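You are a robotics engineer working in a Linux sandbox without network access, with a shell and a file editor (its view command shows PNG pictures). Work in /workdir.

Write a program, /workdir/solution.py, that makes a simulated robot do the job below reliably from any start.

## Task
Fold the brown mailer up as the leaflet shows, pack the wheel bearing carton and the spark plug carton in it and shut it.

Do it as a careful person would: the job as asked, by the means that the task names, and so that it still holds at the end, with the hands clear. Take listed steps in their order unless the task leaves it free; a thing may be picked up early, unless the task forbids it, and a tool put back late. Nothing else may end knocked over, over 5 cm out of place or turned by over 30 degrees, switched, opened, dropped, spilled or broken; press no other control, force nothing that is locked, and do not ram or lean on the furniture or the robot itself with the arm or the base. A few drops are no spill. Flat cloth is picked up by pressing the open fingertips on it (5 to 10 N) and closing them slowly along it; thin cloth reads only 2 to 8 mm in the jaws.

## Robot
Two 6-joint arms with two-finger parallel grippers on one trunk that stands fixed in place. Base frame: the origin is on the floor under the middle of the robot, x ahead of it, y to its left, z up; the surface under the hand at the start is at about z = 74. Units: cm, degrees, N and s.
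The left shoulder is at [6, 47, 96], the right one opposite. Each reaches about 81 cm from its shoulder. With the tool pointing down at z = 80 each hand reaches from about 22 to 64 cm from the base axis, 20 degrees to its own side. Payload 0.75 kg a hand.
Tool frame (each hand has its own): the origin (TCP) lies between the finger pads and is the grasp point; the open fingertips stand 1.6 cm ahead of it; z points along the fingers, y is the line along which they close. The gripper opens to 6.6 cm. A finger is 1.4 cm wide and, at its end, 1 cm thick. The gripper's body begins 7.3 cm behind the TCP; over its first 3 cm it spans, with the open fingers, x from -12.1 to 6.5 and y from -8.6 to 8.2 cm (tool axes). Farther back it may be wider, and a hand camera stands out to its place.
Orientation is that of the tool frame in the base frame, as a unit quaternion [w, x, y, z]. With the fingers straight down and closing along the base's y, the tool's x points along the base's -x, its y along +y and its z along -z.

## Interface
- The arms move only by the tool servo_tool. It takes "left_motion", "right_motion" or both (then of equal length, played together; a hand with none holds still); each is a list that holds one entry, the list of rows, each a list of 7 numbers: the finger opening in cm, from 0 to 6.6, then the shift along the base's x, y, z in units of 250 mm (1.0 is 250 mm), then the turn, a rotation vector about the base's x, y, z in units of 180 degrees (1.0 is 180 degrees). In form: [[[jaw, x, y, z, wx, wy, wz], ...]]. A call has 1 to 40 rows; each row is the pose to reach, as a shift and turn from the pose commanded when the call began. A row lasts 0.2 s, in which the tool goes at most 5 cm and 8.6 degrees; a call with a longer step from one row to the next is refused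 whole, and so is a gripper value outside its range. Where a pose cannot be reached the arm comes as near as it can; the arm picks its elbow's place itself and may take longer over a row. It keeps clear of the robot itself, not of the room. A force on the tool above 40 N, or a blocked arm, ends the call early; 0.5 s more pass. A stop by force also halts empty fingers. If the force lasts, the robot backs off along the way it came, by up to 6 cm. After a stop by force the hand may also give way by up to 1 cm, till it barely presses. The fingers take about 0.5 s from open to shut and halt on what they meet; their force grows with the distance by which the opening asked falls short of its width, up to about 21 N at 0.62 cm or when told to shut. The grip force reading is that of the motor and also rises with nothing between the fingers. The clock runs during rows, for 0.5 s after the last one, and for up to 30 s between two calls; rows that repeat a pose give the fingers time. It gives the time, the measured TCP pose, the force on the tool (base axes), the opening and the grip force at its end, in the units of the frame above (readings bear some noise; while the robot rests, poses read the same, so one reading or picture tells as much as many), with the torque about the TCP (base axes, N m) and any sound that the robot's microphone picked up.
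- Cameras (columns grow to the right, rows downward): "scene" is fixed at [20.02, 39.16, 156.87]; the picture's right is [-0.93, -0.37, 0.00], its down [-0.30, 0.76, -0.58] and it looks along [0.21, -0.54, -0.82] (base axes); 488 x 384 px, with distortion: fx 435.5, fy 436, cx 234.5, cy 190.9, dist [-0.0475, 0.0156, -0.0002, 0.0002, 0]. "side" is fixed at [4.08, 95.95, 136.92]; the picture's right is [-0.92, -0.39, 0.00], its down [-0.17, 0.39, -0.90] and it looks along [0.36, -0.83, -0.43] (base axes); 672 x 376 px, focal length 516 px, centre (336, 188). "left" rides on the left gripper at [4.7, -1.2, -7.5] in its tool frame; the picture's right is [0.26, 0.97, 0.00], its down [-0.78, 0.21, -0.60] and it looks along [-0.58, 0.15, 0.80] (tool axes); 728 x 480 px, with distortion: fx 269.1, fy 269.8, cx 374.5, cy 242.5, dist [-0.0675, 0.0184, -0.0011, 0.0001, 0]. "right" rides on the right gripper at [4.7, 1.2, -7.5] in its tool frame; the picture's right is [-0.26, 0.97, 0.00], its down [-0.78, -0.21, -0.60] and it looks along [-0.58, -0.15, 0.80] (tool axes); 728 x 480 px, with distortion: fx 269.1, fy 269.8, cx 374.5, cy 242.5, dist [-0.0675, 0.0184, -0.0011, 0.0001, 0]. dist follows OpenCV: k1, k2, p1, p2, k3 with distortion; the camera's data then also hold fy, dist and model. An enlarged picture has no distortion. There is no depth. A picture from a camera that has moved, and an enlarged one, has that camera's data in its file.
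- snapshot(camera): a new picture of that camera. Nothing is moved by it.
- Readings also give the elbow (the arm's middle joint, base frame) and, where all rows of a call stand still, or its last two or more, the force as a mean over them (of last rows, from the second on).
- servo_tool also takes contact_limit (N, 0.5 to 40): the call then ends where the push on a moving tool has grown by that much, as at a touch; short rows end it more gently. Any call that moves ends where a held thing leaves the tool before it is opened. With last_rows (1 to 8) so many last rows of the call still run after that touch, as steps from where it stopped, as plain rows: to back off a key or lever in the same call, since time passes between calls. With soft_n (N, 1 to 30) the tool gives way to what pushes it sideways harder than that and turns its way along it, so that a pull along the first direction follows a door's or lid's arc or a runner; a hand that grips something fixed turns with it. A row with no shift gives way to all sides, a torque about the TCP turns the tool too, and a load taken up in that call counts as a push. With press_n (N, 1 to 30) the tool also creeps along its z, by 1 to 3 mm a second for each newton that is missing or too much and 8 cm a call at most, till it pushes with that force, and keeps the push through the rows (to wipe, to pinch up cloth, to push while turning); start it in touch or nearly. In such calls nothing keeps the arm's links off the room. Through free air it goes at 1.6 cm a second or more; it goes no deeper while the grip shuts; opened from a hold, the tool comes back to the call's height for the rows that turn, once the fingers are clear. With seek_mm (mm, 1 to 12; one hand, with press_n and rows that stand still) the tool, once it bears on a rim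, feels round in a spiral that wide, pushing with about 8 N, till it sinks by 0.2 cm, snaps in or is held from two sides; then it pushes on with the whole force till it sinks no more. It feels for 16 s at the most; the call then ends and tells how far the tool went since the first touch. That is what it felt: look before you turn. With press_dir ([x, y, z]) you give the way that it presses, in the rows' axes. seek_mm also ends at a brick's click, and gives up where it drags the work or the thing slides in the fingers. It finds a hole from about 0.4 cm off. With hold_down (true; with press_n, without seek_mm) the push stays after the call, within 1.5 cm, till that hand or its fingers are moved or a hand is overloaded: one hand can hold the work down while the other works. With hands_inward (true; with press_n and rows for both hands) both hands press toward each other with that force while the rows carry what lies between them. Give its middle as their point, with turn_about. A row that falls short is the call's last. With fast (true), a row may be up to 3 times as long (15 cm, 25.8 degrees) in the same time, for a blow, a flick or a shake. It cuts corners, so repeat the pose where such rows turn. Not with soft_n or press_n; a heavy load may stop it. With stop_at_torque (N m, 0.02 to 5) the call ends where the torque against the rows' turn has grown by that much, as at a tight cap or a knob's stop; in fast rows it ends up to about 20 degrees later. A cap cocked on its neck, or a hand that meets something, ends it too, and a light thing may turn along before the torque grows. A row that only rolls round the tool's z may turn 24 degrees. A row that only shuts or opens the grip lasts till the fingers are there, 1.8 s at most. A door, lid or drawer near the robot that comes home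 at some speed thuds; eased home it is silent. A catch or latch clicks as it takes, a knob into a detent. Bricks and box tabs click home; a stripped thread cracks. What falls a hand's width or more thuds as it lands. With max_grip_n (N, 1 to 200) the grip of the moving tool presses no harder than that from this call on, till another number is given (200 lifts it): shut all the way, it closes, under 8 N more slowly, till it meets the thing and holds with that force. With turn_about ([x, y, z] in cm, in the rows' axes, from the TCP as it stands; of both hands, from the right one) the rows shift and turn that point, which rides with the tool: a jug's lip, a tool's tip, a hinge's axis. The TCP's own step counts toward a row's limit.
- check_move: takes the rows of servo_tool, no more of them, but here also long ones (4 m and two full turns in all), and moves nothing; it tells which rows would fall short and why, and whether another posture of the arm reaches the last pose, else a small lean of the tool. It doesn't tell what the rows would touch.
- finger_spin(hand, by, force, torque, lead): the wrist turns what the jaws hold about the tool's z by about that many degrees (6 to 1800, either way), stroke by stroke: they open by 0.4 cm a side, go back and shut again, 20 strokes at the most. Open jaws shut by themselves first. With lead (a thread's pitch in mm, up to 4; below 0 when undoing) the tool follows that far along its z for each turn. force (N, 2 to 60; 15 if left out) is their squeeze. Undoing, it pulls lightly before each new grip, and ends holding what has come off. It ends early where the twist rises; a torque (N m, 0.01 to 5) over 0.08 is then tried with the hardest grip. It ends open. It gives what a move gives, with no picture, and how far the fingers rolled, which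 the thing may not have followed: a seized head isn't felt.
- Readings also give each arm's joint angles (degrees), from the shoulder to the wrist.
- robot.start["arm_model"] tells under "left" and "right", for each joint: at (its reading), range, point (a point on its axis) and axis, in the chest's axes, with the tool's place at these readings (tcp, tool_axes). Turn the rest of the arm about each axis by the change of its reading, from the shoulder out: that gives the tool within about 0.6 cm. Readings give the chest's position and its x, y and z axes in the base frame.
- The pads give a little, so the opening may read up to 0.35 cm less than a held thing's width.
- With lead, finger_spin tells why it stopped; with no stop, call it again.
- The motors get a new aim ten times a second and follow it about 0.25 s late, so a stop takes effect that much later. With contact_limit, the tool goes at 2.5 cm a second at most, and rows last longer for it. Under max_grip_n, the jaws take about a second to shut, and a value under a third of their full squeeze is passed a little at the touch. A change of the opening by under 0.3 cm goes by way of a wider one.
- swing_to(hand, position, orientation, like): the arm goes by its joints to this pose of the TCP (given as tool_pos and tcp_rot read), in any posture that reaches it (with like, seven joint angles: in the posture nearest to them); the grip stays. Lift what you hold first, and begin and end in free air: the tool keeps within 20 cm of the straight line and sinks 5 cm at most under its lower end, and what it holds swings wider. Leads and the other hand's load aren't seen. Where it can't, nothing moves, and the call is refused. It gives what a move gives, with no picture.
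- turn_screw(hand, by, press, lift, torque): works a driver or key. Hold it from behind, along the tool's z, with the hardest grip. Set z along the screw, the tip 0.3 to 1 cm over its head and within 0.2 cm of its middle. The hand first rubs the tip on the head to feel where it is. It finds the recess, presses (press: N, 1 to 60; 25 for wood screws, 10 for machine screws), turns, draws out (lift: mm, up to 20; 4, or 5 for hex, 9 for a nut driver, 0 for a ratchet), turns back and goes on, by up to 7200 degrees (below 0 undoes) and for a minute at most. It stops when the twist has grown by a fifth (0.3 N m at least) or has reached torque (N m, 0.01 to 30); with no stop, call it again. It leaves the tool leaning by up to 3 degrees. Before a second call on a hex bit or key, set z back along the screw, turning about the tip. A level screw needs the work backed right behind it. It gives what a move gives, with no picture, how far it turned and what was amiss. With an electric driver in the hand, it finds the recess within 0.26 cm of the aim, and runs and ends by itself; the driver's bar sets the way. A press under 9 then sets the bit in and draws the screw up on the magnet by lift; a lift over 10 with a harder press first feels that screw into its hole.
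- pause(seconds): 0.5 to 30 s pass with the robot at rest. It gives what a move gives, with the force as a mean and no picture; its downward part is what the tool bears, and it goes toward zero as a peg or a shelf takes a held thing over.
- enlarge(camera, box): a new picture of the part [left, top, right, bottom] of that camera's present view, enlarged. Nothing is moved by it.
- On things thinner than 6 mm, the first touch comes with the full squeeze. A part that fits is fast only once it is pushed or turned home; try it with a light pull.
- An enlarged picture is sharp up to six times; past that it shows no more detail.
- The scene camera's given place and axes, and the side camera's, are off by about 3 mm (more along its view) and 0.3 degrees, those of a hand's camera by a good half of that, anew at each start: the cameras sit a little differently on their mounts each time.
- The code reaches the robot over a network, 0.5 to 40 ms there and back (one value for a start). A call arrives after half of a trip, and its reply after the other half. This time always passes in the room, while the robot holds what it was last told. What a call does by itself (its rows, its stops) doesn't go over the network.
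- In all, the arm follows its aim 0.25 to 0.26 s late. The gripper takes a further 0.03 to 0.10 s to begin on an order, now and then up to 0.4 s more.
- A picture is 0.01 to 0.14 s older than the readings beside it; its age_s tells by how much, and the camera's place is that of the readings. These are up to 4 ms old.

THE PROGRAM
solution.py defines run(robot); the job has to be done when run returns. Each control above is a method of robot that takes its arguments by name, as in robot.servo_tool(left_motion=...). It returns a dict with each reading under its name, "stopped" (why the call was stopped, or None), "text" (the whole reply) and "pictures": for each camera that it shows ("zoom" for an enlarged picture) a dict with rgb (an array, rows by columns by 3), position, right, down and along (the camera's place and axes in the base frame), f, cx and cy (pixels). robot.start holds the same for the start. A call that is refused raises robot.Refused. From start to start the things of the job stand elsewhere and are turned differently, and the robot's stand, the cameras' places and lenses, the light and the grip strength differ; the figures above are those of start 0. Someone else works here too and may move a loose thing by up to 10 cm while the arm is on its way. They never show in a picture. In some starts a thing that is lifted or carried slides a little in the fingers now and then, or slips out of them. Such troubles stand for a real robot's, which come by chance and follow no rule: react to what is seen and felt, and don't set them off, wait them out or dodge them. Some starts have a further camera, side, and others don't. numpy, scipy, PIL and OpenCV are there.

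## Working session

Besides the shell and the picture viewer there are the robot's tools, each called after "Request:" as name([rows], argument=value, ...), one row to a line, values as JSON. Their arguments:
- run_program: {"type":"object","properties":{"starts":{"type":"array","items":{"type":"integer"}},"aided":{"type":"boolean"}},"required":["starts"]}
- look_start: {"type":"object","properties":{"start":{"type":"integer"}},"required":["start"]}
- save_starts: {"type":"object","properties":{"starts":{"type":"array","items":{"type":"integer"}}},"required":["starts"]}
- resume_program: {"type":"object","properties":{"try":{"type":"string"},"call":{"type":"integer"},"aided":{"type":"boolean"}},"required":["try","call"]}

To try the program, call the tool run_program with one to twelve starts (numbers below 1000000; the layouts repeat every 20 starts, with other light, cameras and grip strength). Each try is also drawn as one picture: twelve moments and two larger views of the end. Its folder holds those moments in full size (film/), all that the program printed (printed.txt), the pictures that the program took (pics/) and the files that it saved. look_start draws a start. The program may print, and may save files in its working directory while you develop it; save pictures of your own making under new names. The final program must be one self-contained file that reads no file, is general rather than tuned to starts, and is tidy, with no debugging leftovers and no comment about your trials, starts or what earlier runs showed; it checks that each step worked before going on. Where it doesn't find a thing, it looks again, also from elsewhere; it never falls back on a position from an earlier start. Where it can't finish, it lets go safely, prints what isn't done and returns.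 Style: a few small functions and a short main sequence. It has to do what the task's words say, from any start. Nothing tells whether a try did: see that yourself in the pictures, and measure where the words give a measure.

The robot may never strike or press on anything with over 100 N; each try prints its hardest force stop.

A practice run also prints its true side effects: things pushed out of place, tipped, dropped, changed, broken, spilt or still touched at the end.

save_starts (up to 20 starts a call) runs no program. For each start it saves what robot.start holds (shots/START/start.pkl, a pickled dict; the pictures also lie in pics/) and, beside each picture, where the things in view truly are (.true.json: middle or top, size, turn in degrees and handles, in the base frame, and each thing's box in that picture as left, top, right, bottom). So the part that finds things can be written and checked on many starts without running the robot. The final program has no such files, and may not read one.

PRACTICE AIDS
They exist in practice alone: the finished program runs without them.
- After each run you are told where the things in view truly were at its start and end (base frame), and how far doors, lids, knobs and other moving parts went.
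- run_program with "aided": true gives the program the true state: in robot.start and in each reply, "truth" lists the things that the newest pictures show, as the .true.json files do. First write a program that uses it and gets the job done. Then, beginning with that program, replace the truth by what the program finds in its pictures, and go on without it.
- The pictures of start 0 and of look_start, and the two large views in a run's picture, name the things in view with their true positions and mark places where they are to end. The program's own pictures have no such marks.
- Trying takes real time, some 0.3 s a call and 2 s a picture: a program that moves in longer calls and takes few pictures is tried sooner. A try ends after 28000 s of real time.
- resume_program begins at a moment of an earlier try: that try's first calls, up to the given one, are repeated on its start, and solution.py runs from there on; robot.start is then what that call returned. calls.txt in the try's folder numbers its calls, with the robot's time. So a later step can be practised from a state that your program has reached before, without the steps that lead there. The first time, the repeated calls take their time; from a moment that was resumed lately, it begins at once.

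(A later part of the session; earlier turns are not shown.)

Request:
run_program(starts=[0,1,7,10,11,14,16,17,18,19], aided=true)

```text
start 0: the program ran to its end; ended at 294 s after 239 calls; force stops 0; side effects: none; picture: runs/046_start0/film.png
truly, at the start (base frame, cm): brown mailer middle [38.1, -1.4, 74.1], turned -81.0 degrees; wheel bearing carton middle [38.2, -27.2, 74.8], turned 102.0 degrees; brown mailer inside top [38.5, -1.3, 74.2], turned -81.0 degrees; spark plug carton middle [56.6, -22.1, 75.0], turned -37.0 degrees; brown mailer right inner wall middle [41.0, -19.0, 74.1], turned to -0.0 degrees (shut 90.0, open 0.0); brown mailer right wall top middle [40.5, -15.9, 74.1], turned to -0.0 degrees (shut 90.0, open 0.0); brown mailer right outer wall middle [39.9, -12.8, 74.1], turned to -0.0 degrees (shut 90.0, open 0.0); brown mailer right front ear middle [32.5, -12.8, 74.1], turned to -0.0 degrees (shut 90.0, open 0.0); brown mailer right back ear middle [47.0, -10.4, 74.1], turned to 0.0 degrees (shut 90.0, open 0.0); brown mailer right lid wing middle [54.5, -8.8, 74.1], turned to 0.0 degrees (shut 90.0, open 0.0); brown mailer left front ear middle [29.1, 7.6, 74.1], turned to -0.0 degrees (shut 90.0, open 0.0); brown mailer front wall middle [30.7, -2.6, 74.1], turned to 0.0 degrees (shut 90.0, open 0.0); brown mailer left outer wall middle [36.2, 10.0, 74.1], turned to -0.0 degrees (shut 90.0, open 0.0); brown mailer left wall top middle [35.7, 13.1, 74.1], turned to -0.0 degrees (shut 90.0, open 0.0); brown mailer back wall middle [45.5, -0.2, 74.1], turned to -0.0 degrees (shut 90.0, open 0.0); brown mailer left inner wall middle [35.2, 16.2, 74.1], turned to -0.0 degrees (shut 90.0, open 0.0)
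truly, at the end (base frame, cm): brown mailer middle [38.8, -1.5, 74.1], turned -86.0 degrees; wheel bearing carton middle [28.1, -27.3, 74.8], turned 90.0 degrees; brown mailer inside top [39.2, -1.4, 74.2], turned -86.0 degrees; spark plug carton middle [46.6, -27.5, 75.0], turned 0.0 degrees; brown mailer left inner wall middle [37.7, 16.3, 74.1], turned to 0.0 degrees (shut 90.0, open 0.0); brown mailer right inner wall middle [39.9, -19.3, 74.1], turned to -0.0 degrees (shut 90.0, open 0.0); brown mailer right front ear middle [32.1, -12.2, 74.1], turned to 0.2 degrees (shut 90.0, open 0.0); brown mailer right wall top middle [39.7, -16.2, 74.1], turned to 0.4 degrees (shut 90.0, open 0.0); brown mailer left wall top middle [37.9, 13.2, 74.1], turned to 0.0 degrees (shut 90.0, open 0.0); brown mailer right outer wall middle [39.5, -13.0, 74.1], turned to 0.0 degrees (shut 90.0, open 0.0); brown mailer left front ear middle [30.8, 8.4, 74.1], turned to 0.6 degrees (shut 90.0, open 0.0); brown mailer left outer wall middle [38.1, 10.1, 74.1], turned to 0.1 degrees (shut 90.0, open 0.0); brown mailer right back ear middle [46.8, -11.3, 74.1], turned to 0.3 degrees (shut 90.0, open 0.0); brown mailer left back ear middle [45.5, 9.3, 74.1], turned to 0.7 degrees (shut 90.0, open 0.0); brown mailer front wall middle [31.3, -1.9, 74.1], turned to 0.1 degrees (shut 90.0, open 0.0); folded work t-shirt middle [45.2, 40.5, 76.9], turned -89.0 degrees
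truly, parts that move: brown mailer right inner wall turns from 90 (shut) to 0 (open) degrees: -0 at the start, -0 to -0 on the way, -0 at the end; brown mailer right wall top turns from 90 (shut) to 0 (open) degrees: -0 at the start, -0 to 0.6 on the way, 0.4 at the end; brown mailer right outer wall turns from 90 (shut) to 0 (open) degrees: -0 at the start, -0.1 to 0.1 on the way, 0 at the end; brown mailer right front ear turns from 90 (shut) to 0 (open) degrees: -0 at the start, -0 to 0.2 on the way, 0.2 at the end; brown mailer right back ear turns from 90 (shut) to 0 (open) degrees: 0 at the start, 0 to 0.3 on the way, 0.3 at the end; brown mailer right lid wing turns from 90 (shut) to 0 (open) degrees: 0 at the start, 0 to 74.5 on the way, 34.9 at the end; brown mailer left front ear turns from 90 (shut) to 0 (open) degrees: -0 at the start, -0 to 0.6 on the way, 0.6 at the end; brown mailer front wall turns from 90 (shut) to 0 (open) degrees: 0 at the start, 0 to 5.7 on the way, 0.1 at the end
aring carton'], pack ['spark plug carton'], fold_tuck [-1], fold_wing [-1], fold_wing [1], shut []

start 1: the program ran to its end; ended at 346 s after 320 calls; force stops 2, the hardest at 40 N; side effects: none; picture: runs/046_start1/film.png
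truly, at the start (base frame, cm): brown mailer middle [41.5, 6.9, 74.1], turned -152.0 degrees; wheel bearing carton middle [60.6, -27.1, 74.8], turned 25.0 degrees; brown mailer inside top [41.7, 6.5, 74.2], turned -152.0 degrees; spark plug carton middle [40.6, -32.6, 75.0], turned 15.0 degrees; brown mailer right front ear middle [28.9, 8.6, 74.1], turned to -0.0 degrees (shut 90.0, open 0.0); brown mailer right outer wall middle [31.3, 1.5, 74.1], turned to -0.0 degrees (shut 90.0, open 0.0); brown mailer right wall top middle [28.4, 0.0, 74.1], turned to -0.0 degrees (shut 90.0, open 0.0); brown mailer right inner wall middle [25.7, -1.4, 74.1], turned to -0.0 degrees (shut 90.0, open 0.0); brown mailer right back ear middle [35.8, -4.5, 74.1], turned to 0.0 degrees (shut 90.0, open 0.0); brown mailer front wall middle [38.0, 13.5, 74.1], turned to 0.0 degrees (shut 90.0, open 0.0); brown mailer back wall middle [45.0, 0.2, 74.1], turned to -0.0 degrees (shut 90.0, open 0.0); brown mailer right lid wing middle [39.7, -11.1, 74.1], turned to 0.0 degrees (shut 90.0, open 0.0); brown mailer left front ear middle [47.2, 18.2, 74.1], turned to -0.0 degrees (shut 90.0, open 0.0); brown mailer lid middle [48.4, -6.4, 74.1], turned to -0.0 degrees (shut 90.0, open 0.0); brown mailer left outer wall middle [51.7, 12.2, 74.1], turned to -0.0 degrees (shut 90.0, open 0.0); brown mailer left back ear middle [54.1, 5.1, 74.1], turned to 0.0 degrees (shut 90.0, open 0.0)
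truly, at the end (base frame, cm): brown mailer middle [38.6, -0.8, 74.1], turned -81.0 degrees; wheel bearing carton middle [27.8, -27.0, 74.8], turned -90.0 degrees; brown mailer inside top [39.0, -0.7, 74.2], turned -81.0 degrees; spark plug carton middle [46.8, -27.0, 75.0], turned 0.0 degrees; brown mailer left inner wall middle [35.7, 16.8, 74.2], turned to 0.1 degrees (shut 90.0, open 0.0); brown mailer right front ear middle [32.9, -12.2, 74.1], turned to 0.1 degrees (shut 90.0, open 0.0); brown mailer left wall top middle [36.2, 13.7, 74.1], turned to 0.7 degrees (shut 90.0, open 0.0); brown mailer right inner wall middle [41.4, -18.4, 74.1], turned to 0.0 degrees (shut 90.0, open 0.0); brown mailer right wall top middle [40.9, -15.3, 74.1], turned to -0.0 degrees (shut 90.0, open 0.0); brown mailer left outer wall middle [36.7, 10.6, 74.1], turned to 0.3 degrees (shut 90.0, open 0.0); brown mailer right outer wall middle [40.4, -12.2, 74.1], turned to 0.0 degrees (shut 90.0, open 0.0); brown mailer left front ear middle [29.6, 8.2, 74.1], turned to 0.6 degrees (shut 90.0, open 0.0); brown mailer left back ear middle [44.2, 10.6, 74.1], turned to 0.8 degrees (shut 90.0, open 0.0); brown mailer front wall middle [31.1, -2.0, 74.1], turned to 0.1 degrees (shut 90.0, open 0.0); folded work t-shirt middle [45.2, 40.5, 76.9], turned -89.0 degrees; brown mailer right back ear middle [47.5, -9.8, 74.1], turned to 0.3 degrees (shut 90.0, open 0.0)
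truly, parts that move: brown mailer right front ear turns from 90 (shut) to 0 (open) degrees: -0 at the start, -0 to 0.1 on the way, 0.1 at the end; brown mailer right outer wall turns from 90 (shut) to 0 (open) degrees: -0 at the start, -0.1 to 0.1 on the way, 0 at the end; brown mailer right wall top turns from 90 (shut) to 0 (open) degrees: -0 at the start, -0 to -0 on the way, -0 at the end; brown mailer right inner wall turns from 90 (shut) to 0 (open) degrees: -0 at the start, -0 to 0.1 on the way, 0 at the end; brown mailer right back ear turns from 90 (shut) to 0 (open) degrees: 0 at the start, -0.1 to 0.3 on the way, 0.3 at the end; brown mailer front wall turns from 90 (shut) to 0 (open) degrees: 0 at the start, 0 to 0.1 on the way, 0.1 at the end; brown mailer back wall turns from 90 (shut) to 0 (open) degrees: -0 at the start, -0.2 to -0 on the way, -0.1 at the end; brown mailer right lid wing turns from 90 (shut) to 0 (open) degrees: 0 at the start, -0.1 to 41.4 on the way, 34.2 at the end
aring carton'], pack ['spark plug carton'], fold_tuck [-1], fold_wing [-1], fold_wing [1], shut []

start 7: the program ran to its end; ended at 1253 s after 770 calls; force stops 1, the hardest at 40 N; side effects: none; picture: runs/046_start7/film.png
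truly, at the start (base frame, cm): brown mailer middle [36.2, 5.3, 74.1], turned -59.0 degrees; wheel bearing carton middle [41.9, -13.5, 74.9], turned 121.0 degrees; brown mailer inside top [36.6, 5.5, 74.2], turned -59.0 degrees; spark plug carton middle [52.3, -23.1, 75.0], turned -100.0 degrees; brown mailer left outer wall middle [30.2, 15.1, 74.1], turned to -0.0 degrees (shut 90.0, open 0.0); brown mailer back wall middle [42.7, 9.2, 74.1], turned to -0.0 degrees (shut 90.0, open 0.0); brown mailer front wall middle [29.8, 1.4, 74.1], turned to 0.0 degrees (shut 90.0, open 0.0); brown mailer left back ear middle [37.1, 17.9, 74.1], turned to 0.0 degrees (shut 90.0, open 0.0); brown mailer left front ear middle [24.6, 10.2, 74.1], turned to 0.0 degrees (shut 90.0, open 0.0); brown mailer left wall top middle [28.6, 17.9, 74.1], turned to -0.0 degrees (shut 90.0, open 0.0); brown mailer left inner wall middle [26.9, 20.5, 74.1], turned to -0.0 degrees (shut 90.0, open 0.0); brown mailer lid middle [49.0, 13.1, 74.1], turned to 0.0 degrees (shut 90.0, open 0.0); brown mailer right front ear middle [35.3, -7.4, 74.1], turned to 0.0 degrees (shut 90.0, open 0.0); brown mailer right outer wall middle [42.3, -4.6, 74.1], turned to -0.0 degrees (shut 90.0, open 0.0); brown mailer left lid wing middle [43.9, 21.6, 74.1], turned to -0.0 degrees (shut 90.0, open 0.0); brown mailer right back ear middle [47.9, 0.3, 74.1], turned to -0.0 degrees (shut 90.0, open 0.0)
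truly, at the end (base frame, cm): brown mailer middle [39.1, 0.9, 74.1], turned -91.0 degrees; wheel bearing carton middle [41.3, -1.0, 75.0], turned -94.0 degrees; brown mailer inside top [39.5, 0.9, 74.2], turned -91.0 degrees; spark plug carton middle [37.9, 3.3, 75.2], turned -90.0 degrees; brown mailer right inner wall middle [38.9, -10.9, 80.5], turned to 17.7 degrees (shut 90.0, open 0.0); brown mailer right wall top middle [38.9, -12.4, 77.8], turned to 67.3 degrees (shut 90.0, open 0.0); brown mailer left lid wing middle [38.8, 8.6, 80.7], turned to 92.5 degrees (shut 90.0, open 0.0); brown mailer left wall top middle [39.3, 9.3, 80.0], turned to 82.3 degrees (shut 90.0, open 0.0); brown mailer left front ear middle [36.4, 9.3, 77.0], turned to 89.4 degrees (shut 90.0, open 0.0); brown mailer right lid wing middle [38.5, -6.7, 80.7], turned to 93.5 degrees (shut 90.0, open 0.0); brown mailer left outer wall middle [39.3, 9.5, 77.1], turned to 89.6 degrees (shut 90.0, open 0.0); brown mailer left inner wall middle [39.3, 9.0, 77.2], turned to 96.9 degrees (shut 90.0, open 0.0); brown mailer right front ear middle [36.1, -7.3, 77.0], turned to 92.1 degrees (shut 90.0, open 0.0); brown mailer right outer wall middle [38.9, -10.1, 75.8], turned to 35.9 degrees (shut 90.0, open 0.0); brown mailer tuck flap middle [33.8, 1.0, 86.2], turned to 3.0 degrees (shut 90.0, open 0.0); brown mailer right back ear middle [41.5, -7.6, 76.8], turned to 87.0 degrees (shut 90.0, open 0.0)
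truly, parts that move: brown mailer left outer wall turns from 90 (shut) to 0 (open) degrees: -0 at the start, -1.1 to 90.5 on the way, 89.6 at the end; brown mailer back wall turns from 90 (shut) to 0 (open) degrees: -0 at the start, -0.8 to 146.1 on the way, 91.3 at the end; brown mailer front wall turns from 90 (shut) to 0 (open) degrees: 0 at the start, 0 to 141.3 on the way, 85 at the end; brown mailer left back ear turns from 90 (shut) to 0 (open) degrees: 0 at the start, -11.1 to 153.1 on the way, 89.4 at the end; brown mailer left front ear turns from 90 (shut) to 0 (open) degrees: 0 at the start, -3.8 to 154.1 on the way, 89.4 at the end; brown mailer left wall top turns from 90 (shut) to 0 (open) degrees: -0 at the start, -0 to 101.9 on the way, 82.3 at the end; brown mailer left inner wall turns from 90 (shut) to 0 (open) degrees: -0 at the start, -0 to 109.1 on the way, 96.9 at the end; brown mailer lid turns from 90 (shut) to 0 (open) degrees: 0 at the start, -2.9 to 89.3 on the way, 64.1 at the end
stops so far: 1, the hardest at 40 N']
  look t1252 [] x=39.1 y=0.9
The mailer is packed and shut.

start 10: the program ran to its end; ended at 1088 s after 672 calls; force stops 0; side effects: none; picture: runs/046_start10/film.png
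truly, at the start (base frame, cm): brown mailer middle [36.8, 2.5, 74.1], turned 112.0 degrees; wheel bearing carton middle [51.7, -25.5, 74.8], turned 101.0 degrees; brown mailer inside top [36.4, 2.4, 74.2], turned 112.0 degrees; spark plug carton middle [45.1, -29.8, 75.0], turned -110.0 degrees; brown mailer back wall middle [29.8, -0.3, 74.1], turned to -0.0 degrees (shut 90.0, open 0.0); brown mailer front wall middle [43.7, 5.3, 74.1], turned to 0.0 degrees (shut 90.0, open 0.0); brown mailer right outer wall middle [32.4, 13.2, 74.1], turned to -0.0 degrees (shut 90.0, open 0.0); brown mailer right back ear middle [26.1, 9.3, 74.1], turned to 0.0 degrees (shut 90.0, open 0.0); brown mailer right front ear middle [39.7, 14.9, 74.1], turned to -0.0 degrees (shut 90.0, open 0.0); brown mailer right wall top middle [31.2, 16.2, 74.1], turned to -0.0 degrees (shut 90.0, open 0.0); brown mailer left outer wall middle [41.1, -8.2, 74.1], turned to -0.0 degrees (shut 90.0, open 0.0); brown mailer left back ear middle [33.8, -9.8, 74.1], turned to 0.0 degrees (shut 90.0, open 0.0); brown mailer lid middle [22.9, -3.1, 74.1], turned to -0.0 degrees (shut 90.0, open 0.0); brown mailer left front ear middle [47.5, -4.3, 74.1], turned to -0.0 degrees (shut 90.0, open 0.0); brown mailer right inner wall middle [30.1, 19.0, 74.1], turned to -0.0 degrees (shut 90.0, open 0.0); brown mailer right lid wing middle [19.1, 6.1, 74.1], turned to 0.0 degrees (shut 90.0, open 0.0)
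truly, at the end (base frame, cm): brown mailer middle [38.6, 0.8, 74.1], turned -94.0 degrees; wheel bearing carton middle [40.5, -2.2, 75.0], turned -95.0 degrees; brown mailer inside top [39.0, 0.8, 74.2], turned -94.0 degrees; spark plug carton middle [36.8, 3.6, 75.3], turned -102.0 degrees; brown mailer left wall top middle [39.2, 9.2, 80.0], turned to 88.3 degrees (shut 90.0, open 0.0); brown mailer left lid wing middle [38.6, 8.5, 80.5], turned to 93.2 degrees (shut 90.0, open 0.0); brown mailer left front ear middle [36.1, 9.4, 77.1], turned to 89.3 degrees (shut 90.0, open 0.0); brown mailer right wall top middle [38.0, -7.5, 80.0], turned to 86.3 degrees (shut 90.0, open 0.0); brown mailer right lid wing middle [37.6, -6.9, 80.5], turned to 88.3 degrees (shut 90.0, open 0.0); brown mailer right front ear middle [35.0, -7.3, 77.1], turned to 89.3 degrees (shut 90.0, open 0.0); brown mailer left outer wall middle [39.2, 9.4, 77.1], turned to 89.5 degrees (shut 90.0, open 0.0); brown mailer left inner wall middle [39.1, 8.9, 77.1], turned to 91.0 degrees (shut 90.0, open 0.0); brown mailer right outer wall middle [38.0, -7.7, 77.1], turned to 89.5 degrees (shut 90.0, open 0.0); brown mailer right inner wall middle [38.0, -7.2, 77.2], turned to 93.0 degrees (shut 90.0, open 0.0); brown mailer tuck flap middle [33.2, 1.2, 86.1], turned to -2.3 degrees (shut 90.0, open 0.0); brown mailer left back ear middle [41.7, 9.0, 76.8], turned to 89.4 degrees (shut 90.0, open 0.0)
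truly, parts that move: brown mailer back wall turns from 90 (shut) to 0 (open) degrees: -0 at the start, -0.5 to 148.2 on the way, 90.9 at the end; brown mailer front wall turns from 90 (shut) to 0 (open) degrees: 0 at the start, 0 to 142.1 on the way, 81.4 at the end; brown mailer right outer wall turns from 90 (shut) to 0 (open) degrees: -0 at the start, -0 to 90.2 on the way, 89.5 at the end; brown mailer right back ear turns from 90 (shut) to 0 (open) degrees: 0 at the start, -3.5 to 144.6 on the way, 89.4 at the end; brown mailer right front ear turns from 90 (shut) to 0 (open) degrees: -0 at the start, -5.8 to 155.2 on the way, 89.3 at the end; brown mailer right wall top turns from 90 (shut) to 0 (open) degrees: -0 at the start, -0 to 88.9 on the way, 86.3 at the end; brown mailer left outer wall turns from 90 (shut) to 0 (open) degrees: -0 at the start, -1.5 to 90.4 on the way, 89.5 at the end; brown mailer left back ear turns from 90 (shut) to 0 (open) degrees: 0 at the start, -15.9 to 150.1 on the way, 89.4 at the end
6N/j0.0] tuck=-28 lid=91 y=0.5
  look t1087 [] tuck=-2 x=38.6 y=0.8
The mailer is packed and shut.

start 11: the program ran to its end; ended at 319 s after 321 calls; force stops 1, the hardest at 40 N; side effects: none; picture: runs/046_start11/film.png
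truly, at the start (base frame, cm): brown mailer middle [33.5, 6.5, 74.1], turned -157.0 degrees; wheel bearing carton middle [52.8, -19.2, 74.8], turned -123.0 degrees; brown mailer inside top [33.6, 6.1, 74.2], turned -157.0 degrees; spark plug carton middle [22.8, -23.7, 75.0], turned -111.0 degrees; brown mailer front wall middle [30.5, 13.4, 74.1], turned to 0.0 degrees (shut 90.0, open 0.0); brown mailer left front ear middle [40.0, 17.3, 74.1], turned to -0.0 degrees (shut 90.0, open 0.0); brown mailer left outer wall middle [44.1, 11.1, 74.1], turned to -0.0 degrees (shut 90.0, open 0.0); brown mailer back wall middle [36.4, -0.4, 74.1], turned to -0.0 degrees (shut 90.0, open 0.0); brown mailer right front ear middle [21.1, 9.2, 74.1], turned to -0.0 degrees (shut 90.0, open 0.0); brown mailer left wall top middle [47.0, 12.3, 74.1], turned to -0.0 degrees (shut 90.0, open 0.0); brown mailer right outer wall middle [22.8, 2.0, 74.1], turned to -0.0 degrees (shut 90.0, open 0.0); brown mailer left back ear middle [45.8, 3.8, 74.1], turned to 0.0 degrees (shut 90.0, open 0.0); brown mailer tuck flap middle [42.2, -13.8, 74.1], turned to -0.0 degrees (shut 90.0, open 0.0); brown mailer right back ear middle [26.9, -4.3, 74.1], turned to 0.0 degrees (shut 90.0, open 0.0); brown mailer left inner wall middle [49.9, 13.5, 74.1], turned to -0.0 degrees (shut 90.0, open 0.0); brown mailer right wall top middle [19.9, 0.7, 74.1], turned to -0.0 degrees (shut 90.0, open 0.0)
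truly, at the end (base frame, cm): brown mailer middle [38.2, -0.9, 74.1], turned -87.0 degrees; wheel bearing carton middle [55.0, -27.5, 74.8], turned 180.0 degrees; brown mailer inside top [38.6, -0.9, 74.2], turned -87.0 degrees; spark plug carton middle [28.3, -27.2, 75.0], turned -179.0 degrees; brown mailer left inner wall middle [37.2, 16.9, 74.1], turned to -0.0 degrees (shut 90.0, open 0.0); brown mailer right inner wall middle [39.2, -18.7, 74.1], turned to 0.0 degrees (shut 90.0, open 0.0); brown mailer left wall top middle [37.4, 13.8, 74.1], turned to 0.4 degrees (shut 90.0, open 0.0); brown mailer right front ear middle [31.5, -11.6, 74.1], turned to 0.1 degrees (shut 90.0, open 0.0); brown mailer right wall top middle [39.1, -15.6, 74.1], turned to 0.0 degrees (shut 90.0, open 0.0); brown mailer left front ear middle [30.3, 9.0, 74.1], turned to 0.1 degrees (shut 90.0, open 0.0); brown mailer right outer wall middle [38.9, -12.4, 74.1], turned to -0.0 degrees (shut 90.0, open 0.0); brown mailer left outer wall middle [37.6, 10.6, 74.1], turned to 0.0 degrees (shut 90.0, open 0.0); brown mailer left back ear middle [45.0, 9.8, 74.1], turned to 0.5 degrees (shut 90.0, open 0.0); brown mailer right back ear middle [46.2, -10.8, 74.1], turned to 0.5 degrees (shut 90.0, open 0.0); brown mailer front wall middle [30.7, -1.3, 74.1], turned to 0.1 degrees (shut 90.0, open 0.0); folded work t-shirt middle [40.2, 45.5, 76.9], turned -89.0 degrees
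truly, parts that move: brown mailer front wall turns from 90 (shut) to 0 (open) degrees: 0 at the start, 0 to 0.1 on the way, 0.1 at the end; brown mailer left front ear turns from 90 (shut) to 0 (open) degrees: -0 at the start, -0 to 0.1 on the way, 0.1 at the end; brown mailer left outer wall turns from 90 (shut) to 0 (open) degrees: -0 at the start, -0.1 to 0.1 on the way, 0 at the end; brown mailer back wall turns from 90 (shut) to 0 (open) degrees: -0 at the start, -0.1 to -0 on the way, -0 at the end; brown mailer right front ear turns from 90 (shut) to 0 (open) degrees: -0 at the start, -0 to 0.1 on the way, 0.1 at the end; brown mailer left wall top turns from 90 (shut) to 0 (open) degrees: -0 at the start, -0 to 0.9 on the way, 0.4 at the end; brown mailer right outer wall turns from 90 (shut) to 0 (open) degrees: -0 at the start, -0 to 0.1 on the way, -0 at the end; brown mailer left back ear turns from 90 (shut) to 0 (open) degrees: 0 at the start, 0 to 0.5 on the way, 0.5 at the end
aring carton'], pack ['spark plug carton'], fold_tuck [-1], fold_wing [-1], fold_wing [1], shut []

start 14: the program ran to its end; ended at 274 s after 249 calls; force stops 2, the hardest at 40 N; side effects: none; picture: runs/046_start14/film.png
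truly, at the start (base frame, cm): brown mailer middle [33.1, 4.8, 74.1], turned -128.0 degrees; wheel bearing carton middle [49.6, -16.5, 74.9], turned -70.0 degrees; brown mailer inside top [33.4, 4.5, 74.2], turned -128.0 degrees; spark plug carton middle [40.9, -24.7, 75.0], turned 162.0 degrees; brown mailer back wall middle [39.0, 0.1, 74.1], turned to -0.0 degrees (shut 90.0, open 0.0); brown mailer front wall middle [27.2, 9.4, 74.1], turned to -0.0 degrees (shut 90.0, open 0.0); brown mailer left outer wall middle [40.3, 13.8, 74.1], turned to -0.0 degrees (shut 90.0, open 0.0); brown mailer left back ear middle [45.3, 8.3, 74.1], turned to 0.0 degrees (shut 90.0, open 0.0); brown mailer left front ear middle [33.8, 17.4, 74.1], turned to -0.0 degrees (shut 90.0, open 0.0); brown mailer left wall top middle [42.3, 16.3, 74.1], turned to -0.0 degrees (shut 90.0, open 0.0); brown mailer right outer wall middle [25.9, -4.3, 74.1], turned to 0.0 degrees (shut 90.0, open 0.0); brown mailer right back ear middle [32.5, -7.9, 74.1], turned to 0.0 degrees (shut 90.0, open 0.0); brown mailer right front ear middle [20.9, 1.3, 74.1], turned to 0.0 degrees (shut 90.0, open 0.0); brown mailer left inner wall middle [44.2, 18.7, 74.1], turned to -0.0 degrees (shut 90.0, open 0.0); brown mailer lid middle [44.9, -4.6, 74.1], turned to 0.0 degrees (shut 90.0, open 0.0); brown mailer left lid wing middle [51.1, 3.2, 74.1], turned to 0.0 degrees (shut 90.0, open 0.0)
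truly, at the end (base frame, cm): brown mailer middle [38.5, -0.5, 74.1], turned -89.0 degrees; wheel bearing carton middle [28.2, -27.2, 74.8], turned -90.0 degrees; brown mailer inside top [38.9, -0.5, 74.2], turned -89.0 degrees; spark plug carton middle [47.0, -27.2, 75.0], turned -180.0 degrees; brown mailer left inner wall middle [38.3, 17.4, 74.1], turned to -0.0 degrees (shut 90.0, open 0.0); brown mailer right inner wall middle [38.8, -18.3, 74.1], turned to 0.0 degrees (shut 90.0, open 0.0); brown mailer right wall top middle [38.7, -15.2, 74.1], turned to 0.1 degrees (shut 90.0, open 0.0); brown mailer left wall top middle [38.3, 14.2, 74.1], turned to 0.7 degrees (shut 90.0, open 0.0); brown mailer right front ear middle [31.3, -10.9, 74.1], turned to 0.0 degrees (shut 90.0, open 0.0); brown mailer left front ear middle [31.0, 9.7, 74.1], turned to 0.1 degrees (shut 90.0, open 0.0); brown mailer right outer wall middle [38.7, -12.0, 74.1], turned to -0.0 degrees (shut 90.0, open 0.0); brown mailer left outer wall middle [38.4, 11.1, 74.1], turned to -0.0 degrees (shut 90.0, open 0.0); brown mailer right back ear middle [46.0, -10.7, 74.1], turned to 0.0 degrees (shut 90.0, open 0.0); brown mailer left back ear middle [45.8, 9.9, 74.1], turned to 0.6 degrees (shut 90.0, open 0.0); folded work t-shirt middle [45.2, 40.5, 76.9], turned -89.0 degrees; brown mailer front wall middle [31.0, -0.6, 74.1], turned to 0.1 degrees (shut 90.0, open 0.0)
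truly, parts that move: brown mailer back wall turns from 90 (shut) to 0 (open) degrees: -0 at the start, -0.1 to -0 on the way, -0 at the end; brown mailer front wall turns from 90 (shut) to 0 (open) degrees: -0 at the start, -0 to 0.1 on the way, 0.1 at the end; brown mailer left outer wall turns from 90 (shut) to 0 (open) degrees: -0 at the start, -0.1 to -0 on the way, -0 at the end; brown mailer left back ear turns from 90 (shut) to 0 (open) degrees: 0 at the start, 0 to 0.6 on the way, 0.6 at the end; brown mailer left front ear turns from 90 (shut) to 0 (open) degrees: -0 at the start, -0 to 0.1 on the way, 0.1 at the end; brown mailer left wall top turns from 90 (shut) to 0 (open) degrees: -0 at the start, -0 to 1 on the way, 0.7 at the end; brown mailer right outer wall turns from 90 (shut) to 0 (open) degrees: 0 at the start, -0.1 to 0 on the way, -0 at the end; brown mailer right back ear turns from 90 (shut) to 0 (open) degrees: 0 at the start, -0.1 to 0.1 on the way, 0 at the end
aring carton'], pack ['spark plug carton'], fold_tuck [-1], fold_wing [-1], fold_wing [1], shut []

start 16: the program ran to its end; ended at 396 s after 402 calls; force stops 0; side effects: none; picture: runs/046_start16/film.png
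truly, at the start (base frame, cm): brown mailer middle [39.8, 0.0, 74.1], turned 40.0 degrees; wheel bearing carton middle [50.5, -17.5, 74.8], turned 149.0 degrees; brown mailer inside top [39.6, 0.3, 74.2], turned 40.0 degrees; spark plug carton middle [26.1, -23.6, 75.0], turned -95.0 degrees; brown mailer back wall middle [35.0, 5.8, 74.1], turned to -0.0 degrees (shut 90.0, open 0.0); brown mailer lid middle [30.2, 11.5, 74.1], turned to -0.0 degrees (shut 90.0, open 0.0); brown mailer right back ear middle [43.0, 12.3, 74.1], turned to 0.0 degrees (shut 90.0, open 0.0); brown mailer right lid wing middle [37.7, 17.9, 74.1], turned to 0.0 degrees (shut 90.0, open 0.0); brown mailer left back ear middle [27.2, -1.0, 74.1], turned to 0.0 degrees (shut 90.0, open 0.0); brown mailer tuck flap middle [25.6, 16.9, 74.1], turned to -0.0 degrees (shut 90.0, open 0.0); brown mailer left lid wing middle [22.6, 5.1, 74.1], turned to 0.0 degrees (shut 90.0, open 0.0); brown mailer left front ear middle [36.7, -12.3, 74.1], turned to -0.0 degrees (shut 90.0, open 0.0); brown mailer right outer wall middle [48.7, 7.4, 74.1], turned to -0.0 degrees (shut 90.0, open 0.0); brown mailer right wall top middle [51.1, 9.5, 74.1], turned to -0.0 degrees (shut 90.0, open 0.0); brown mailer left outer wall middle [31.0, -7.4, 74.1], turned to -0.0 degrees (shut 90.0, open 0.0); brown mailer front wall middle [44.7, -5.7, 74.1], turned to 0.0 degrees (shut 90.0, open 0.0)
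truly, at the end (base frame, cm): brown mailer middle [38.2, -0.7, 74.1], turned -86.0 degrees; wheel bearing carton middle [55.2, -27.0, 74.8], turned 90.0 degrees; brown mailer inside top [38.6, -0.7, 74.2], turned -86.0 degrees; spark plug carton middle [47.0, -27.1, 75.0], turned 180.0 degrees; brown mailer left inner wall middle [36.9, 17.1, 74.1], turned to 0.3 degrees (shut 90.0, open 0.0); brown mailer right inner wall middle [39.5, -18.5, 74.1], turned to 0.0 degrees (shut 90.0, open 0.0); brown mailer left wall top middle [37.1, 14.0, 74.1], turned to -0.4 degrees (shut 90.0, open 0.0); brown mailer right front ear middle [31.6, -11.6, 74.1], turned to 0.1 degrees (shut 90.0, open 0.0); brown mailer right wall top middle [39.2, -15.4, 74.1], turned to 0.6 degrees (shut 90.0, open 0.0); brown mailer left front ear middle [30.1, 9.0, 74.1], turned to 0.1 degrees (shut 90.0, open 0.0); brown mailer right outer wall middle [39.0, -12.2, 74.1], turned to -0.0 degrees (shut 90.0, open 0.0); brown mailer left outer wall middle [37.3, 10.8, 74.1], turned to 0.0 degrees (shut 90.0, open 0.0); brown mailer left back ear middle [44.8, 10.1, 74.1], turned to 0.3 degrees (shut 90.0, open 0.0); brown mailer right back ear middle [46.3, -10.5, 74.1], turned to 0.3 degrees (shut 90.0, open 0.0); brown mailer front wall middle [30.7, -1.3, 74.1], turned to 0.0 degrees (shut 90.0, open 0.0); folded work t-shirt middle [40.2, 45.5, 76.9], turned -89.0 degrees
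truly, parts that move: brown mailer back wall turns from 90 (shut) to 0 (open) degrees: -0 at the start, -0.1 to 0.1 on the way, -0 at the end; brown mailer lid turns from 90 (shut) to 0 (open) degrees: -0 at the start, -0 to 0.1 on the way, 0 at the end; brown mailer right back ear turns from 90 (shut) to 0 (open) degrees: 0 at the start, 0 to 0.3 on the way, 0.3 at the end; brown mailer right lid wing turns from 90 (shut) to 0 (open) degrees: 0 at the start, -0.2 to 5.5 on the way, 0.1 at the end; brown mailer left back ear turns from 90 (shut) to 0 (open) degrees: 0 at the start, 0 to 0.3 on the way, 0.3 at the end; brown mailer tuck flap turns from 90 (shut) to 0 (open) degrees: -0 at the start, -0 to 0.3 on the way, 0.2 at the end; brown mailer left lid wing turns from 90 (shut) to 0 (open) degrees: 0 at the start, -0.1 to 0.4 on the way, 0.1 at the end; brown mailer left front ear turns from 90 (shut) to 0 (open) degrees: -0 at the start, -0.1 to 0.1 on the way, 0.1 at the end
aring carton'], pack ['spark plug carton'], fold_tuck [-1], fold_wing [-1], fold_wing [1], shut []

start 17: the program ran to its end; ended at 872 s after 585 calls; force stops 0; side effects: mailer right inner is still touched; picture: runs/046_start17/film.png
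truly, at the start (base frame, cm): brown mailer middle [42.1, 11.3, 74.1], turned -159.0 degrees; wheel bearing carton middle [41.1, -21.5, 74.8], turned -74.0 degrees; brown mailer inside top [42.3, 11.0, 74.2], turned -159.0 degrees; spark plug carton middle [31.9, -21.0, 75.0], turned -16.0 degrees; brown mailer right lid wing middle [38.3, -6.2, 74.1], turned to 0.0 degrees (shut 90.0, open 0.0); brown mailer tuck flap middle [50.1, -9.3, 74.1], turned to -0.0 degrees (shut 90.0, open 0.0); brown mailer lid middle [47.5, -2.6, 74.1], turned to -0.0 degrees (shut 90.0, open 0.0); brown mailer right back ear middle [35.2, 0.8, 74.1], turned to 0.0 degrees (shut 90.0, open 0.0); brown mailer right front ear middle [29.9, 14.5, 74.1], turned to -0.0 degrees (shut 90.0, open 0.0); brown mailer right outer wall middle [31.4, 7.2, 74.1], turned to -0.0 degrees (shut 90.0, open 0.0); brown mailer front wall middle [39.4, 18.4, 74.1], turned to 0.0 degrees (shut 90.0, open 0.0); brown mailer right wall top middle [28.4, 6.0, 74.1], turned to -0.0 degrees (shut 90.0, open 0.0); brown mailer right inner wall middle [25.5, 4.9, 74.1], turned to -0.0 degrees (shut 90.0, open 0.0); brown mailer back wall middle [44.9, 4.3, 74.1], turned to -0.0 degrees (shut 90.0, open 0.0); brown mailer left front ear middle [49.1, 21.9, 74.1], turned to -0.0 degrees (shut 90.0, open 0.0); brown mailer left lid wing middle [56.8, 0.9, 74.1], turned to 0.0 degrees (shut 90.0, open 0.0)
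truly, at the end (base frame, cm): brown mailer middle [40.9, 3.9, 74.1], turned -109.0 degrees; wheel bearing carton middle [31.8, -4.1, 74.8], turned -40.0 degrees; brown mailer inside top [41.2, 3.7, 74.2], turned -109.0 degrees; spark plug carton middle [30.0, 2.5, 75.0], turned -10.0 degrees; brown mailer right front ear middle [35.4, -3.1, 77.0], turned to 89.3 degrees (shut 90.0, open 0.0); brown mailer right wall top middle [38.1, -4.0, 80.0], turned to 87.8 degrees (shut 90.0, open 0.0); brown mailer right inner wall middle [38.2, -3.8, 77.1], turned to 91.5 degrees (shut 90.0, open 0.0); brown mailer right outer wall middle [38.0, -4.3, 77.1], turned to 89.5 degrees (shut 90.0, open 0.0); brown mailer front wall middle [36.3, 5.4, 77.0], turned to 86.2 degrees (shut 90.0, open 0.0); brown mailer right back ear middle [41.4, -5.2, 77.3], turned to 89.2 degrees (shut 90.0, open 0.0); brown mailer right lid wing middle [44.7, -8.0, 84.1], turned to 4.1 degrees (shut 90.0, open 0.0); brown mailer back wall middle [46.0, 2.0, 76.9], turned to 72.8 degrees (shut 90.0, open 0.0); brown mailer lid middle [48.1, 1.3, 84.0], turned to 0.1 degrees (shut 90.0, open 0.0); brown mailer left front ear middle [41.0, 12.7, 77.0], turned to 89.3 degrees (shut 90.0, open 0.0); brown mailer left wall top middle [43.7, 11.8, 80.0], turned to 87.3 degrees (shut 90.0, open 0.0); brown mailer left inner wall middle [43.6, 11.5, 77.1], turned to 92.0 degrees (shut 90.0, open 0.0)
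truly, parts that move: brown mailer right lid wing turns from 90 (shut) to 0 (open) degrees: 0 at the start, -11.9 to 80.6 on the way, 4.1 at the end; brown mailer tuck flap turns from 90 (shut) to 0 (open) degrees: -0 at the start, -0 to 0.3 on the way, 0.2 at the end; brown mailer lid turns from 90 (shut) to 0 (open) degrees: -0 at the start, -1 to 9.1 on the way, 0.1 at the end; brown mailer right back ear turns from 90 (shut) to 0 (open) degrees: 0 at the start, -0.1 to 143.9 on the way, 89.2 at the end; brown mailer right front ear turns from 90 (shut) to 0 (open) degrees: -0 at the start, -4.9 to 154.8 on the way, 89.3 at the end; brown mailer right outer wall turns from 90 (shut) to 0 (open) degrees: -0 at the start, -0.1 to 90.2 on the way, 89.5 at the end; brown mailer front wall turns from 90 (shut) to 0 (open) degrees: 0 at the start, 0 to 141.5 on the way, 86.2 at the end; brown mailer right wall top turns from 90 (shut) to 0 (open) degrees: -0 at the start, -0 to 89.9 on the way, 87.8 at the end
ook t871 [] x=40.9 y=3.9 yaw=-109
Not done: fold_tuck [-1], fold_wing [-1], fold_wing [1], shut []

start 18: the program ran to its end; ended at 819 s after 525 calls; force stops 0; side effects: none; picture: runs/046_start18/film.png
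truly, at the start (base frame, cm): brown mailer middle [33.3, -0.6, 74.1], turned -94.0 degrees; wheel bearing carton middle [47.2, -22.3, 74.8], turned 144.0 degrees; brown mailer inside top [33.7, -0.6, 74.2], turned -94.0 degrees; spark plug carton middle [37.2, -27.0, 75.0], turned 60.0 degrees; brown mailer back wall middle [40.8, -1.1, 74.1], turned to -0.0 degrees (shut 90.0, open 0.0); brown mailer left outer wall middle [34.0, 10.9, 74.1], turned to -0.0 degrees (shut 90.0, open 0.0); brown mailer left back ear middle [41.3, 9.2, 74.1], turned to 0.0 degrees (shut 90.0, open 0.0); brown mailer right inner wall middle [32.1, -18.4, 74.1], turned to -0.0 degrees (shut 90.0, open 0.0); brown mailer front wall middle [25.8, -0.1, 74.1], turned to 0.0 degrees (shut 90.0, open 0.0); brown mailer left wall top middle [34.2, 14.1, 74.1], turned to -0.0 degrees (shut 90.0, open 0.0); brown mailer left front ear middle [26.6, 10.2, 74.1], turned to -0.0 degrees (shut 90.0, open 0.0); brown mailer right wall top middle [32.3, -15.3, 74.1], turned to -0.0 degrees (shut 90.0, open 0.0); brown mailer right lid wing middle [47.6, -11.5, 74.1], turned to 0.0 degrees (shut 90.0, open 0.0); brown mailer left inner wall middle [34.4, 17.2, 74.1], turned to -0.0 degrees (shut 90.0, open 0.0); brown mailer lid middle [48.2, -1.6, 74.1], turned to -0.0 degrees (shut 90.0, open 0.0); brown mailer right back ear middle [39.9, -11.4, 74.1], turned to 0.0 degrees (shut 90.0, open 0.0)
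truly, at the end (base frame, cm): brown mailer middle [50.1, 16.2, 74.1], turned -161.0 degrees; wheel bearing carton middle [47.8, 13.6, 75.0], turned -162.0 degrees; brown mailer inside top [50.2, 15.8, 74.2], turned -161.0 degrees; spark plug carton middle [35.6, -3.5, 75.0], turned 102.0 degrees; brown mailer right lid wing middle [42.9, 6.5, 84.3], turned to -4.7 degrees (shut 90.0, open 0.0); brown mailer right back ear middle [43.2, 10.6, 77.1], turned to 89.3 degrees (shut 90.0, open 0.0); brown mailer right wall top middle [42.1, 13.4, 80.0], turned to 87.5 degrees (shut 90.0, open 0.0); brown mailer right front ear middle [41.2, 16.1, 77.0], turned to 89.3 degrees (shut 90.0, open 0.0); brown mailer right outer wall middle [41.9, 13.3, 77.1], turned to 89.5 degrees (shut 90.0, open 0.0); brown mailer right inner wall middle [42.4, 13.5, 77.1], turned to 91.8 degrees (shut 90.0, open 0.0); brown mailer front wall middle [48.5, 20.7, 77.0], turned to 86.5 degrees (shut 90.0, open 0.0); brown mailer lid middle [52.2, 9.9, 84.3], turned to -7.0 degrees (shut 90.0, open 0.0); brown mailer back wall middle [51.7, 11.4, 77.0], turned to 81.9 degrees (shut 90.0, open 0.0); brown mailer tuck flap middle [52.8, 8.2, 91.1], turned to 0.1 degrees (shut 90.0, open 0.0); folded work t-shirt middle [45.2, 40.5, 76.9], turned -89.0 degrees; folded work t-shirt middle [44.7, 40.7, 74.9], turned -91.0 degrees
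truly, parts that move: brown mailer back wall turns from 90 (shut) to 0 (open) degrees: -0 at the start, -0.6 to 148.4 on the way, 81.9 at the end; brown mailer left outer wall turns from 90 (shut) to 0 (open) degrees: -0 at the start, -1.1 to 90.4 on the way, 89.5 at the end; brown mailer left back ear turns from 90 (shut) to 0 (open) degrees: 0 at the start, -16.8 to 148.8 on the way, 89.3 at the end; brown mailer right inner wall turns from 90 (shut) to 0 (open) degrees: -0 at the start, -0 to 108.2 on the way, 91.8 at the end; brown mailer front wall turns from 90 (shut) to 0 (open) degrees: 0 at the start, 0 to 141.6 on the way, 86.5 at the end; brown mailer left wall top turns from 90 (shut) to 0 (open) degrees: -0 at the start, -0 to 103.3 on the way, 89.7 at the end; brown mailer left front ear turns from 90 (shut) to 0 (open) degrees: -0 at the start, -4 to 149.1 on the way, 89.3 at the end; brown mailer right wall top turns from 90 (shut) to 0 (open) degrees: -0 at the start, -0 to 89.2 on the way, 87.5 at the end
nd 4.0 degrees)']
  look t818 [] 
Not done: fold_tuck [-1], fold_wing [-1], fold_wing [1], shut []

start 19: the program ran to its end; ended at 842 s after 531 calls; force stops 0; side effects: none; picture: runs/046_start19/film.png
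truly, at the start (base frame, cm): brown mailer middle [31.6, 7.1, 74.1], turned -100.0 degrees; wheel bearing carton middle [42.5, -21.5, 74.8], turned -89.0 degrees; brown mailer inside top [32.0, 7.0, 74.2], turned -100.0 degrees; spark plug carton middle [28.3, -24.4, 75.0], turned 108.0 degrees; brown mailer front wall middle [24.2, 8.4, 74.1], turned to 0.0 degrees (shut 90.0, open 0.0); brown mailer right front ear middle [22.6, -1.8, 74.1], turned to -0.0 degrees (shut 90.0, open 0.0); brown mailer right outer wall middle [29.6, -4.3, 74.1], turned to -0.0 degrees (shut 90.0, open 0.0); brown mailer back wall middle [39.1, 5.7, 74.1], turned to -0.0 degrees (shut 90.0, open 0.0); brown mailer left front ear middle [26.2, 18.5, 74.1], turned to -0.0 degrees (shut 90.0, open 0.0); brown mailer left outer wall middle [33.6, 18.4, 74.1], turned to -0.0 degrees (shut 90.0, open 0.0); brown mailer right wall top middle [29.1, -7.4, 74.1], turned to -0.0 degrees (shut 90.0, open 0.0); brown mailer right back ear middle [37.1, -4.4, 74.1], turned to 0.0 degrees (shut 90.0, open 0.0); brown mailer right inner wall middle [28.5, -10.5, 74.1], turned to -0.0 degrees (shut 90.0, open 0.0); brown mailer left back ear middle [40.7, 15.9, 74.1], turned to 0.0 degrees (shut 90.0, open 0.0); brown mailer left wall top middle [34.2, 21.6, 74.1], turned to -0.0 degrees (shut 90.0, open 0.0); brown mailer lid middle [46.4, 4.4, 74.1], turned to -0.0 degrees (shut 90.0, open 0.0)
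truly, at the end (base frame, cm): brown mailer middle [38.0, 0.7, 74.1], turned -90.0 degrees; wheel bearing carton middle [54.8, -27.3, 74.8], turned -90.0 degrees; brown mailer inside top [38.4, 0.7, 74.2], turned -90.0 degrees; spark plug carton middle [28.5, -27.0, 75.0], turned 0.0 degrees; brown mailer right wall top middle [38.1, -11.9, 78.7], turned to 51.4 degrees (shut 90.0, open 0.0); brown mailer right inner wall middle [38.1, -9.6, 80.7], turned to 43.3 degrees (shut 90.0, open 0.0); brown mailer right outer wall middle [38.1, -9.9, 76.3], turned to 47.0 degrees (shut 90.0, open 0.0); brown mailer right front ear middle [35.3, -7.7, 77.0], turned to 90.1 degrees (shut 90.0, open 0.0); brown mailer right lid wing middle [43.8, -9.2, 84.5], turned to 9.7 degrees (shut 90.0, open 0.0); brown mailer right back ear middle [41.0, -7.7, 77.1], turned to 87.4 degrees (shut 90.0, open 0.0); brown mailer left wall top middle [37.9, 9.1, 80.0], turned to 89.6 degrees (shut 90.0, open 0.0); brown mailer left lid wing middle [43.9, 10.7, 84.4], turned to 1.1 degrees (shut 90.0, open 0.0); brown mailer left front ear middle [35.1, 9.0, 77.0], turned to 89.3 degrees (shut 90.0, open 0.0); brown mailer left outer wall middle [37.9, 9.3, 77.1], turned to 89.5 degrees (shut 90.0, open 0.0); brown mailer left inner wall middle [37.9, 8.8, 77.1], turned to 89.7 degrees (shut 90.0, open 0.0); brown mailer front wall middle [33.2, 0.6, 77.0], turned to 86.4 degrees (shut 90.0, open 0.0)
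truly, parts that move: brown mailer front wall turns from 90 (shut) to 0 (open) degrees: 0 at the start, 0 to 141.1 on the way, 86.4 at the end; brown mailer right front ear turns from 90 (shut) to 0 (open) degrees: -0 at the start, -4.3 to 153.4 on the way, 90.1 at the end; brown mailer right outer wall turns from 90 (shut) to 0 (open) degrees: -0 at the start, -0.1 to 90.4 on the way, 47 at the end; brown mailer back wall turns from 90 (shut) to 0 (open) degrees: -0 at the start, -0.5 to 147.5 on the way, 83.8 at the end; brown mailer left front ear turns from 90 (shut) to 0 (open) degrees: -0 at the start, -3.5 to 151.3 on the way, 89.3 at the end; brown mailer left outer wall turns from 90 (shut) to 0 (open) degrees: -0 at the start, -0.9 to 90.4 on the way, 89.5 at the end; brown mailer right wall top turns from 90 (shut) to 0 (open) degrees: -0 at the start, -0 to 91.5 on the way, 51.4 at the end; brown mailer right back ear turns from 90 (shut) to 0 (open) degrees: 0 at the start, -1.2 to 146.3 on the way, 87.4 at the end
aring carton'], pack ['spark plug carton'], fold_tuck [-1], fold_wing [-1], fold_wing [1], shut []
```

```bash
cd /workdir; for d in runs/046*; do echo "#### $(basename $d)"; grep -v '^ \|^===== ' $d/printed.txt | cut -c1-170; grep '^=====' $d/printed.txt | tail -1; done
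```

```text
#### 046_start0
raise_front []: stopped in row 2 (right hand): the held thing left the tool; the commanded pose is now the measured one
raise_front []: stopped in row 4 (right hand): the held thing left the tool; the commanded pose is now the measured one
raise_front []: stopped in row 2 (right hand): the held thing left the tool; the commanded pose is now the measured one
Not done: raise_front [], raise_back [], fold_ears [1], fold_ears [-1], raise_side [-1], roll_side [-1], raise_side [1], roll_side [1], pack ['wheel bearing carton'], pac

===== 4 raise_front[] call 213 t252
#### 046_start1
raise_front []: stopped in row 5 (right hand): the force on the tool passed its limit at 40 N (the readings are from after the stop); the commanded pose is now the measur
raise_front []: stopped in row 4 (right hand): the force on the tool passed its limit at 40 N (the readings are from after the stop); the commanded pose is now the measur
raise_front []: stopped in row 2 (right hand): the held thing left the tool; the commanded pose is now the measured one
Not done: raise_front [], raise_back [], fold_ears [1], fold_ears [-1], raise_side [-1], roll_side [-1], raise_side [1], roll_side [1], pack ['wheel bearing carton'], pac

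===== 4 raise_front[] call 245 t260
#### 046_start10
The mailer is packed and shut.

===== 17 shut[] call 625 t998
#### 046_start11
raise_front []: stopped in row 5 (right hand): the force on the tool passed its limit at 40 N (the readings are from after the stop); the commanded pose is now the measur
raise_front []: the right wing crease stands at -0 degrees
raise_front []: the right wing crease stands at 13 degrees
Not done: raise_front [], raise_back [], fold_ears [1], fold_ears [-1], raise_side [-1], roll_side [-1], raise_side [1], roll_side [1], pack ['wheel bearing carton'], pac

===== 4 raise_front[] call 249 t258
#### 046_start14
raise_front []: stopped in row 5 (right hand): the force on the tool passed its limit at 40 N (the readings are from after the stop); the commanded pose is now the measur
raise_front []: stopped in row 5 (right hand): the force on the tool passed its limit at 40 N (the readings are from after the stop); the commanded pose is now the measur
raise_front []: the right wing crease stands at 1 degrees
Not done: raise_front [], raise_back [], fold_ears [1], fold_ears [-1], raise_side [-1], roll_side [-1], raise_side [1], roll_side [1], pack ['wheel bearing carton'], pac

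===== 4 raise_front[] call 177 t201
#### 046_start16
raise_front []: the right wing crease stands at 1 degrees
raise_front []: the right wing crease stands at -0 degrees
raise_front []: the right wing crease stands at -0 degrees
Not done: raise_front [], raise_back [], fold_ears [1], fold_ears [-1], raise_side [-1], roll_side [-1], raise_side [1], roll_side [1], pack ['wheel bearing carton'], pac

===== 4 raise_front[] call 330 t334
#### 046_start17
fold_tuck [-1]: the front wall is not in the fingers
fold_tuck [-1]: servo_tool was refused: row 1 steps farther than a row can; nothing moved
fold_tuck [-1]: the front wall is not in the fingers
Not done: fold_tuck [-1], fold_wing [-1], fold_wing [1], shut []

===== 14 fold_tuck[-1] call 560 t846
#### 046_start18
fold_tuck [-1]: servo_tool was refused: row 1 steps farther than a row can; nothing moved
fold_tuck [-1]: servo_tool was refused: row 1 steps farther than a row can; nothing moved
fold_tuck [-1]: servo_tool was refused: row 1 steps farther than a row can; nothing moved
Not done: fold_tuck [-1], fold_wing [-1], fold_wing [1], shut []

===== 14 fold_tuck[-1] call 504 t798
#### 046_start19
roll_side [1]: stopped in row 3 (right hand): the held thing left the tool; the commanded pose is now the measured one
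roll_side [1]: the right outer crease stands at 71 degrees
roll_side [1]: servo_tool was refused: row 1 steps farther than a row can; nothing moved
Not done: roll_side [1], pack ['wheel bearing carton'], pack ['spark plug carton'], fold_tuck [-1], fold_wing [-1], fold_wing [1], shut []

===== 11 roll_side[1] call 497 t806
#### 046_start7
fold_ears [1]: the right front ear crease stands at 77 degrees
roll_side [1]: stopped in row 3 (right hand): the held thing left the tool; the commanded pose is now the measured one
fold_wing [1]: stopped in row 28 (right hand): the force on the tool passed its limit at 40 N (the readings are from after the stop); the commanded pose is now the measur
fold_wing [1]: stopped in row 30 (right hand): the held thing left the tool; the commanded pose is now the measured one
The mailer is packed and shut.

===== 17 shut[] call 723 t1164
```

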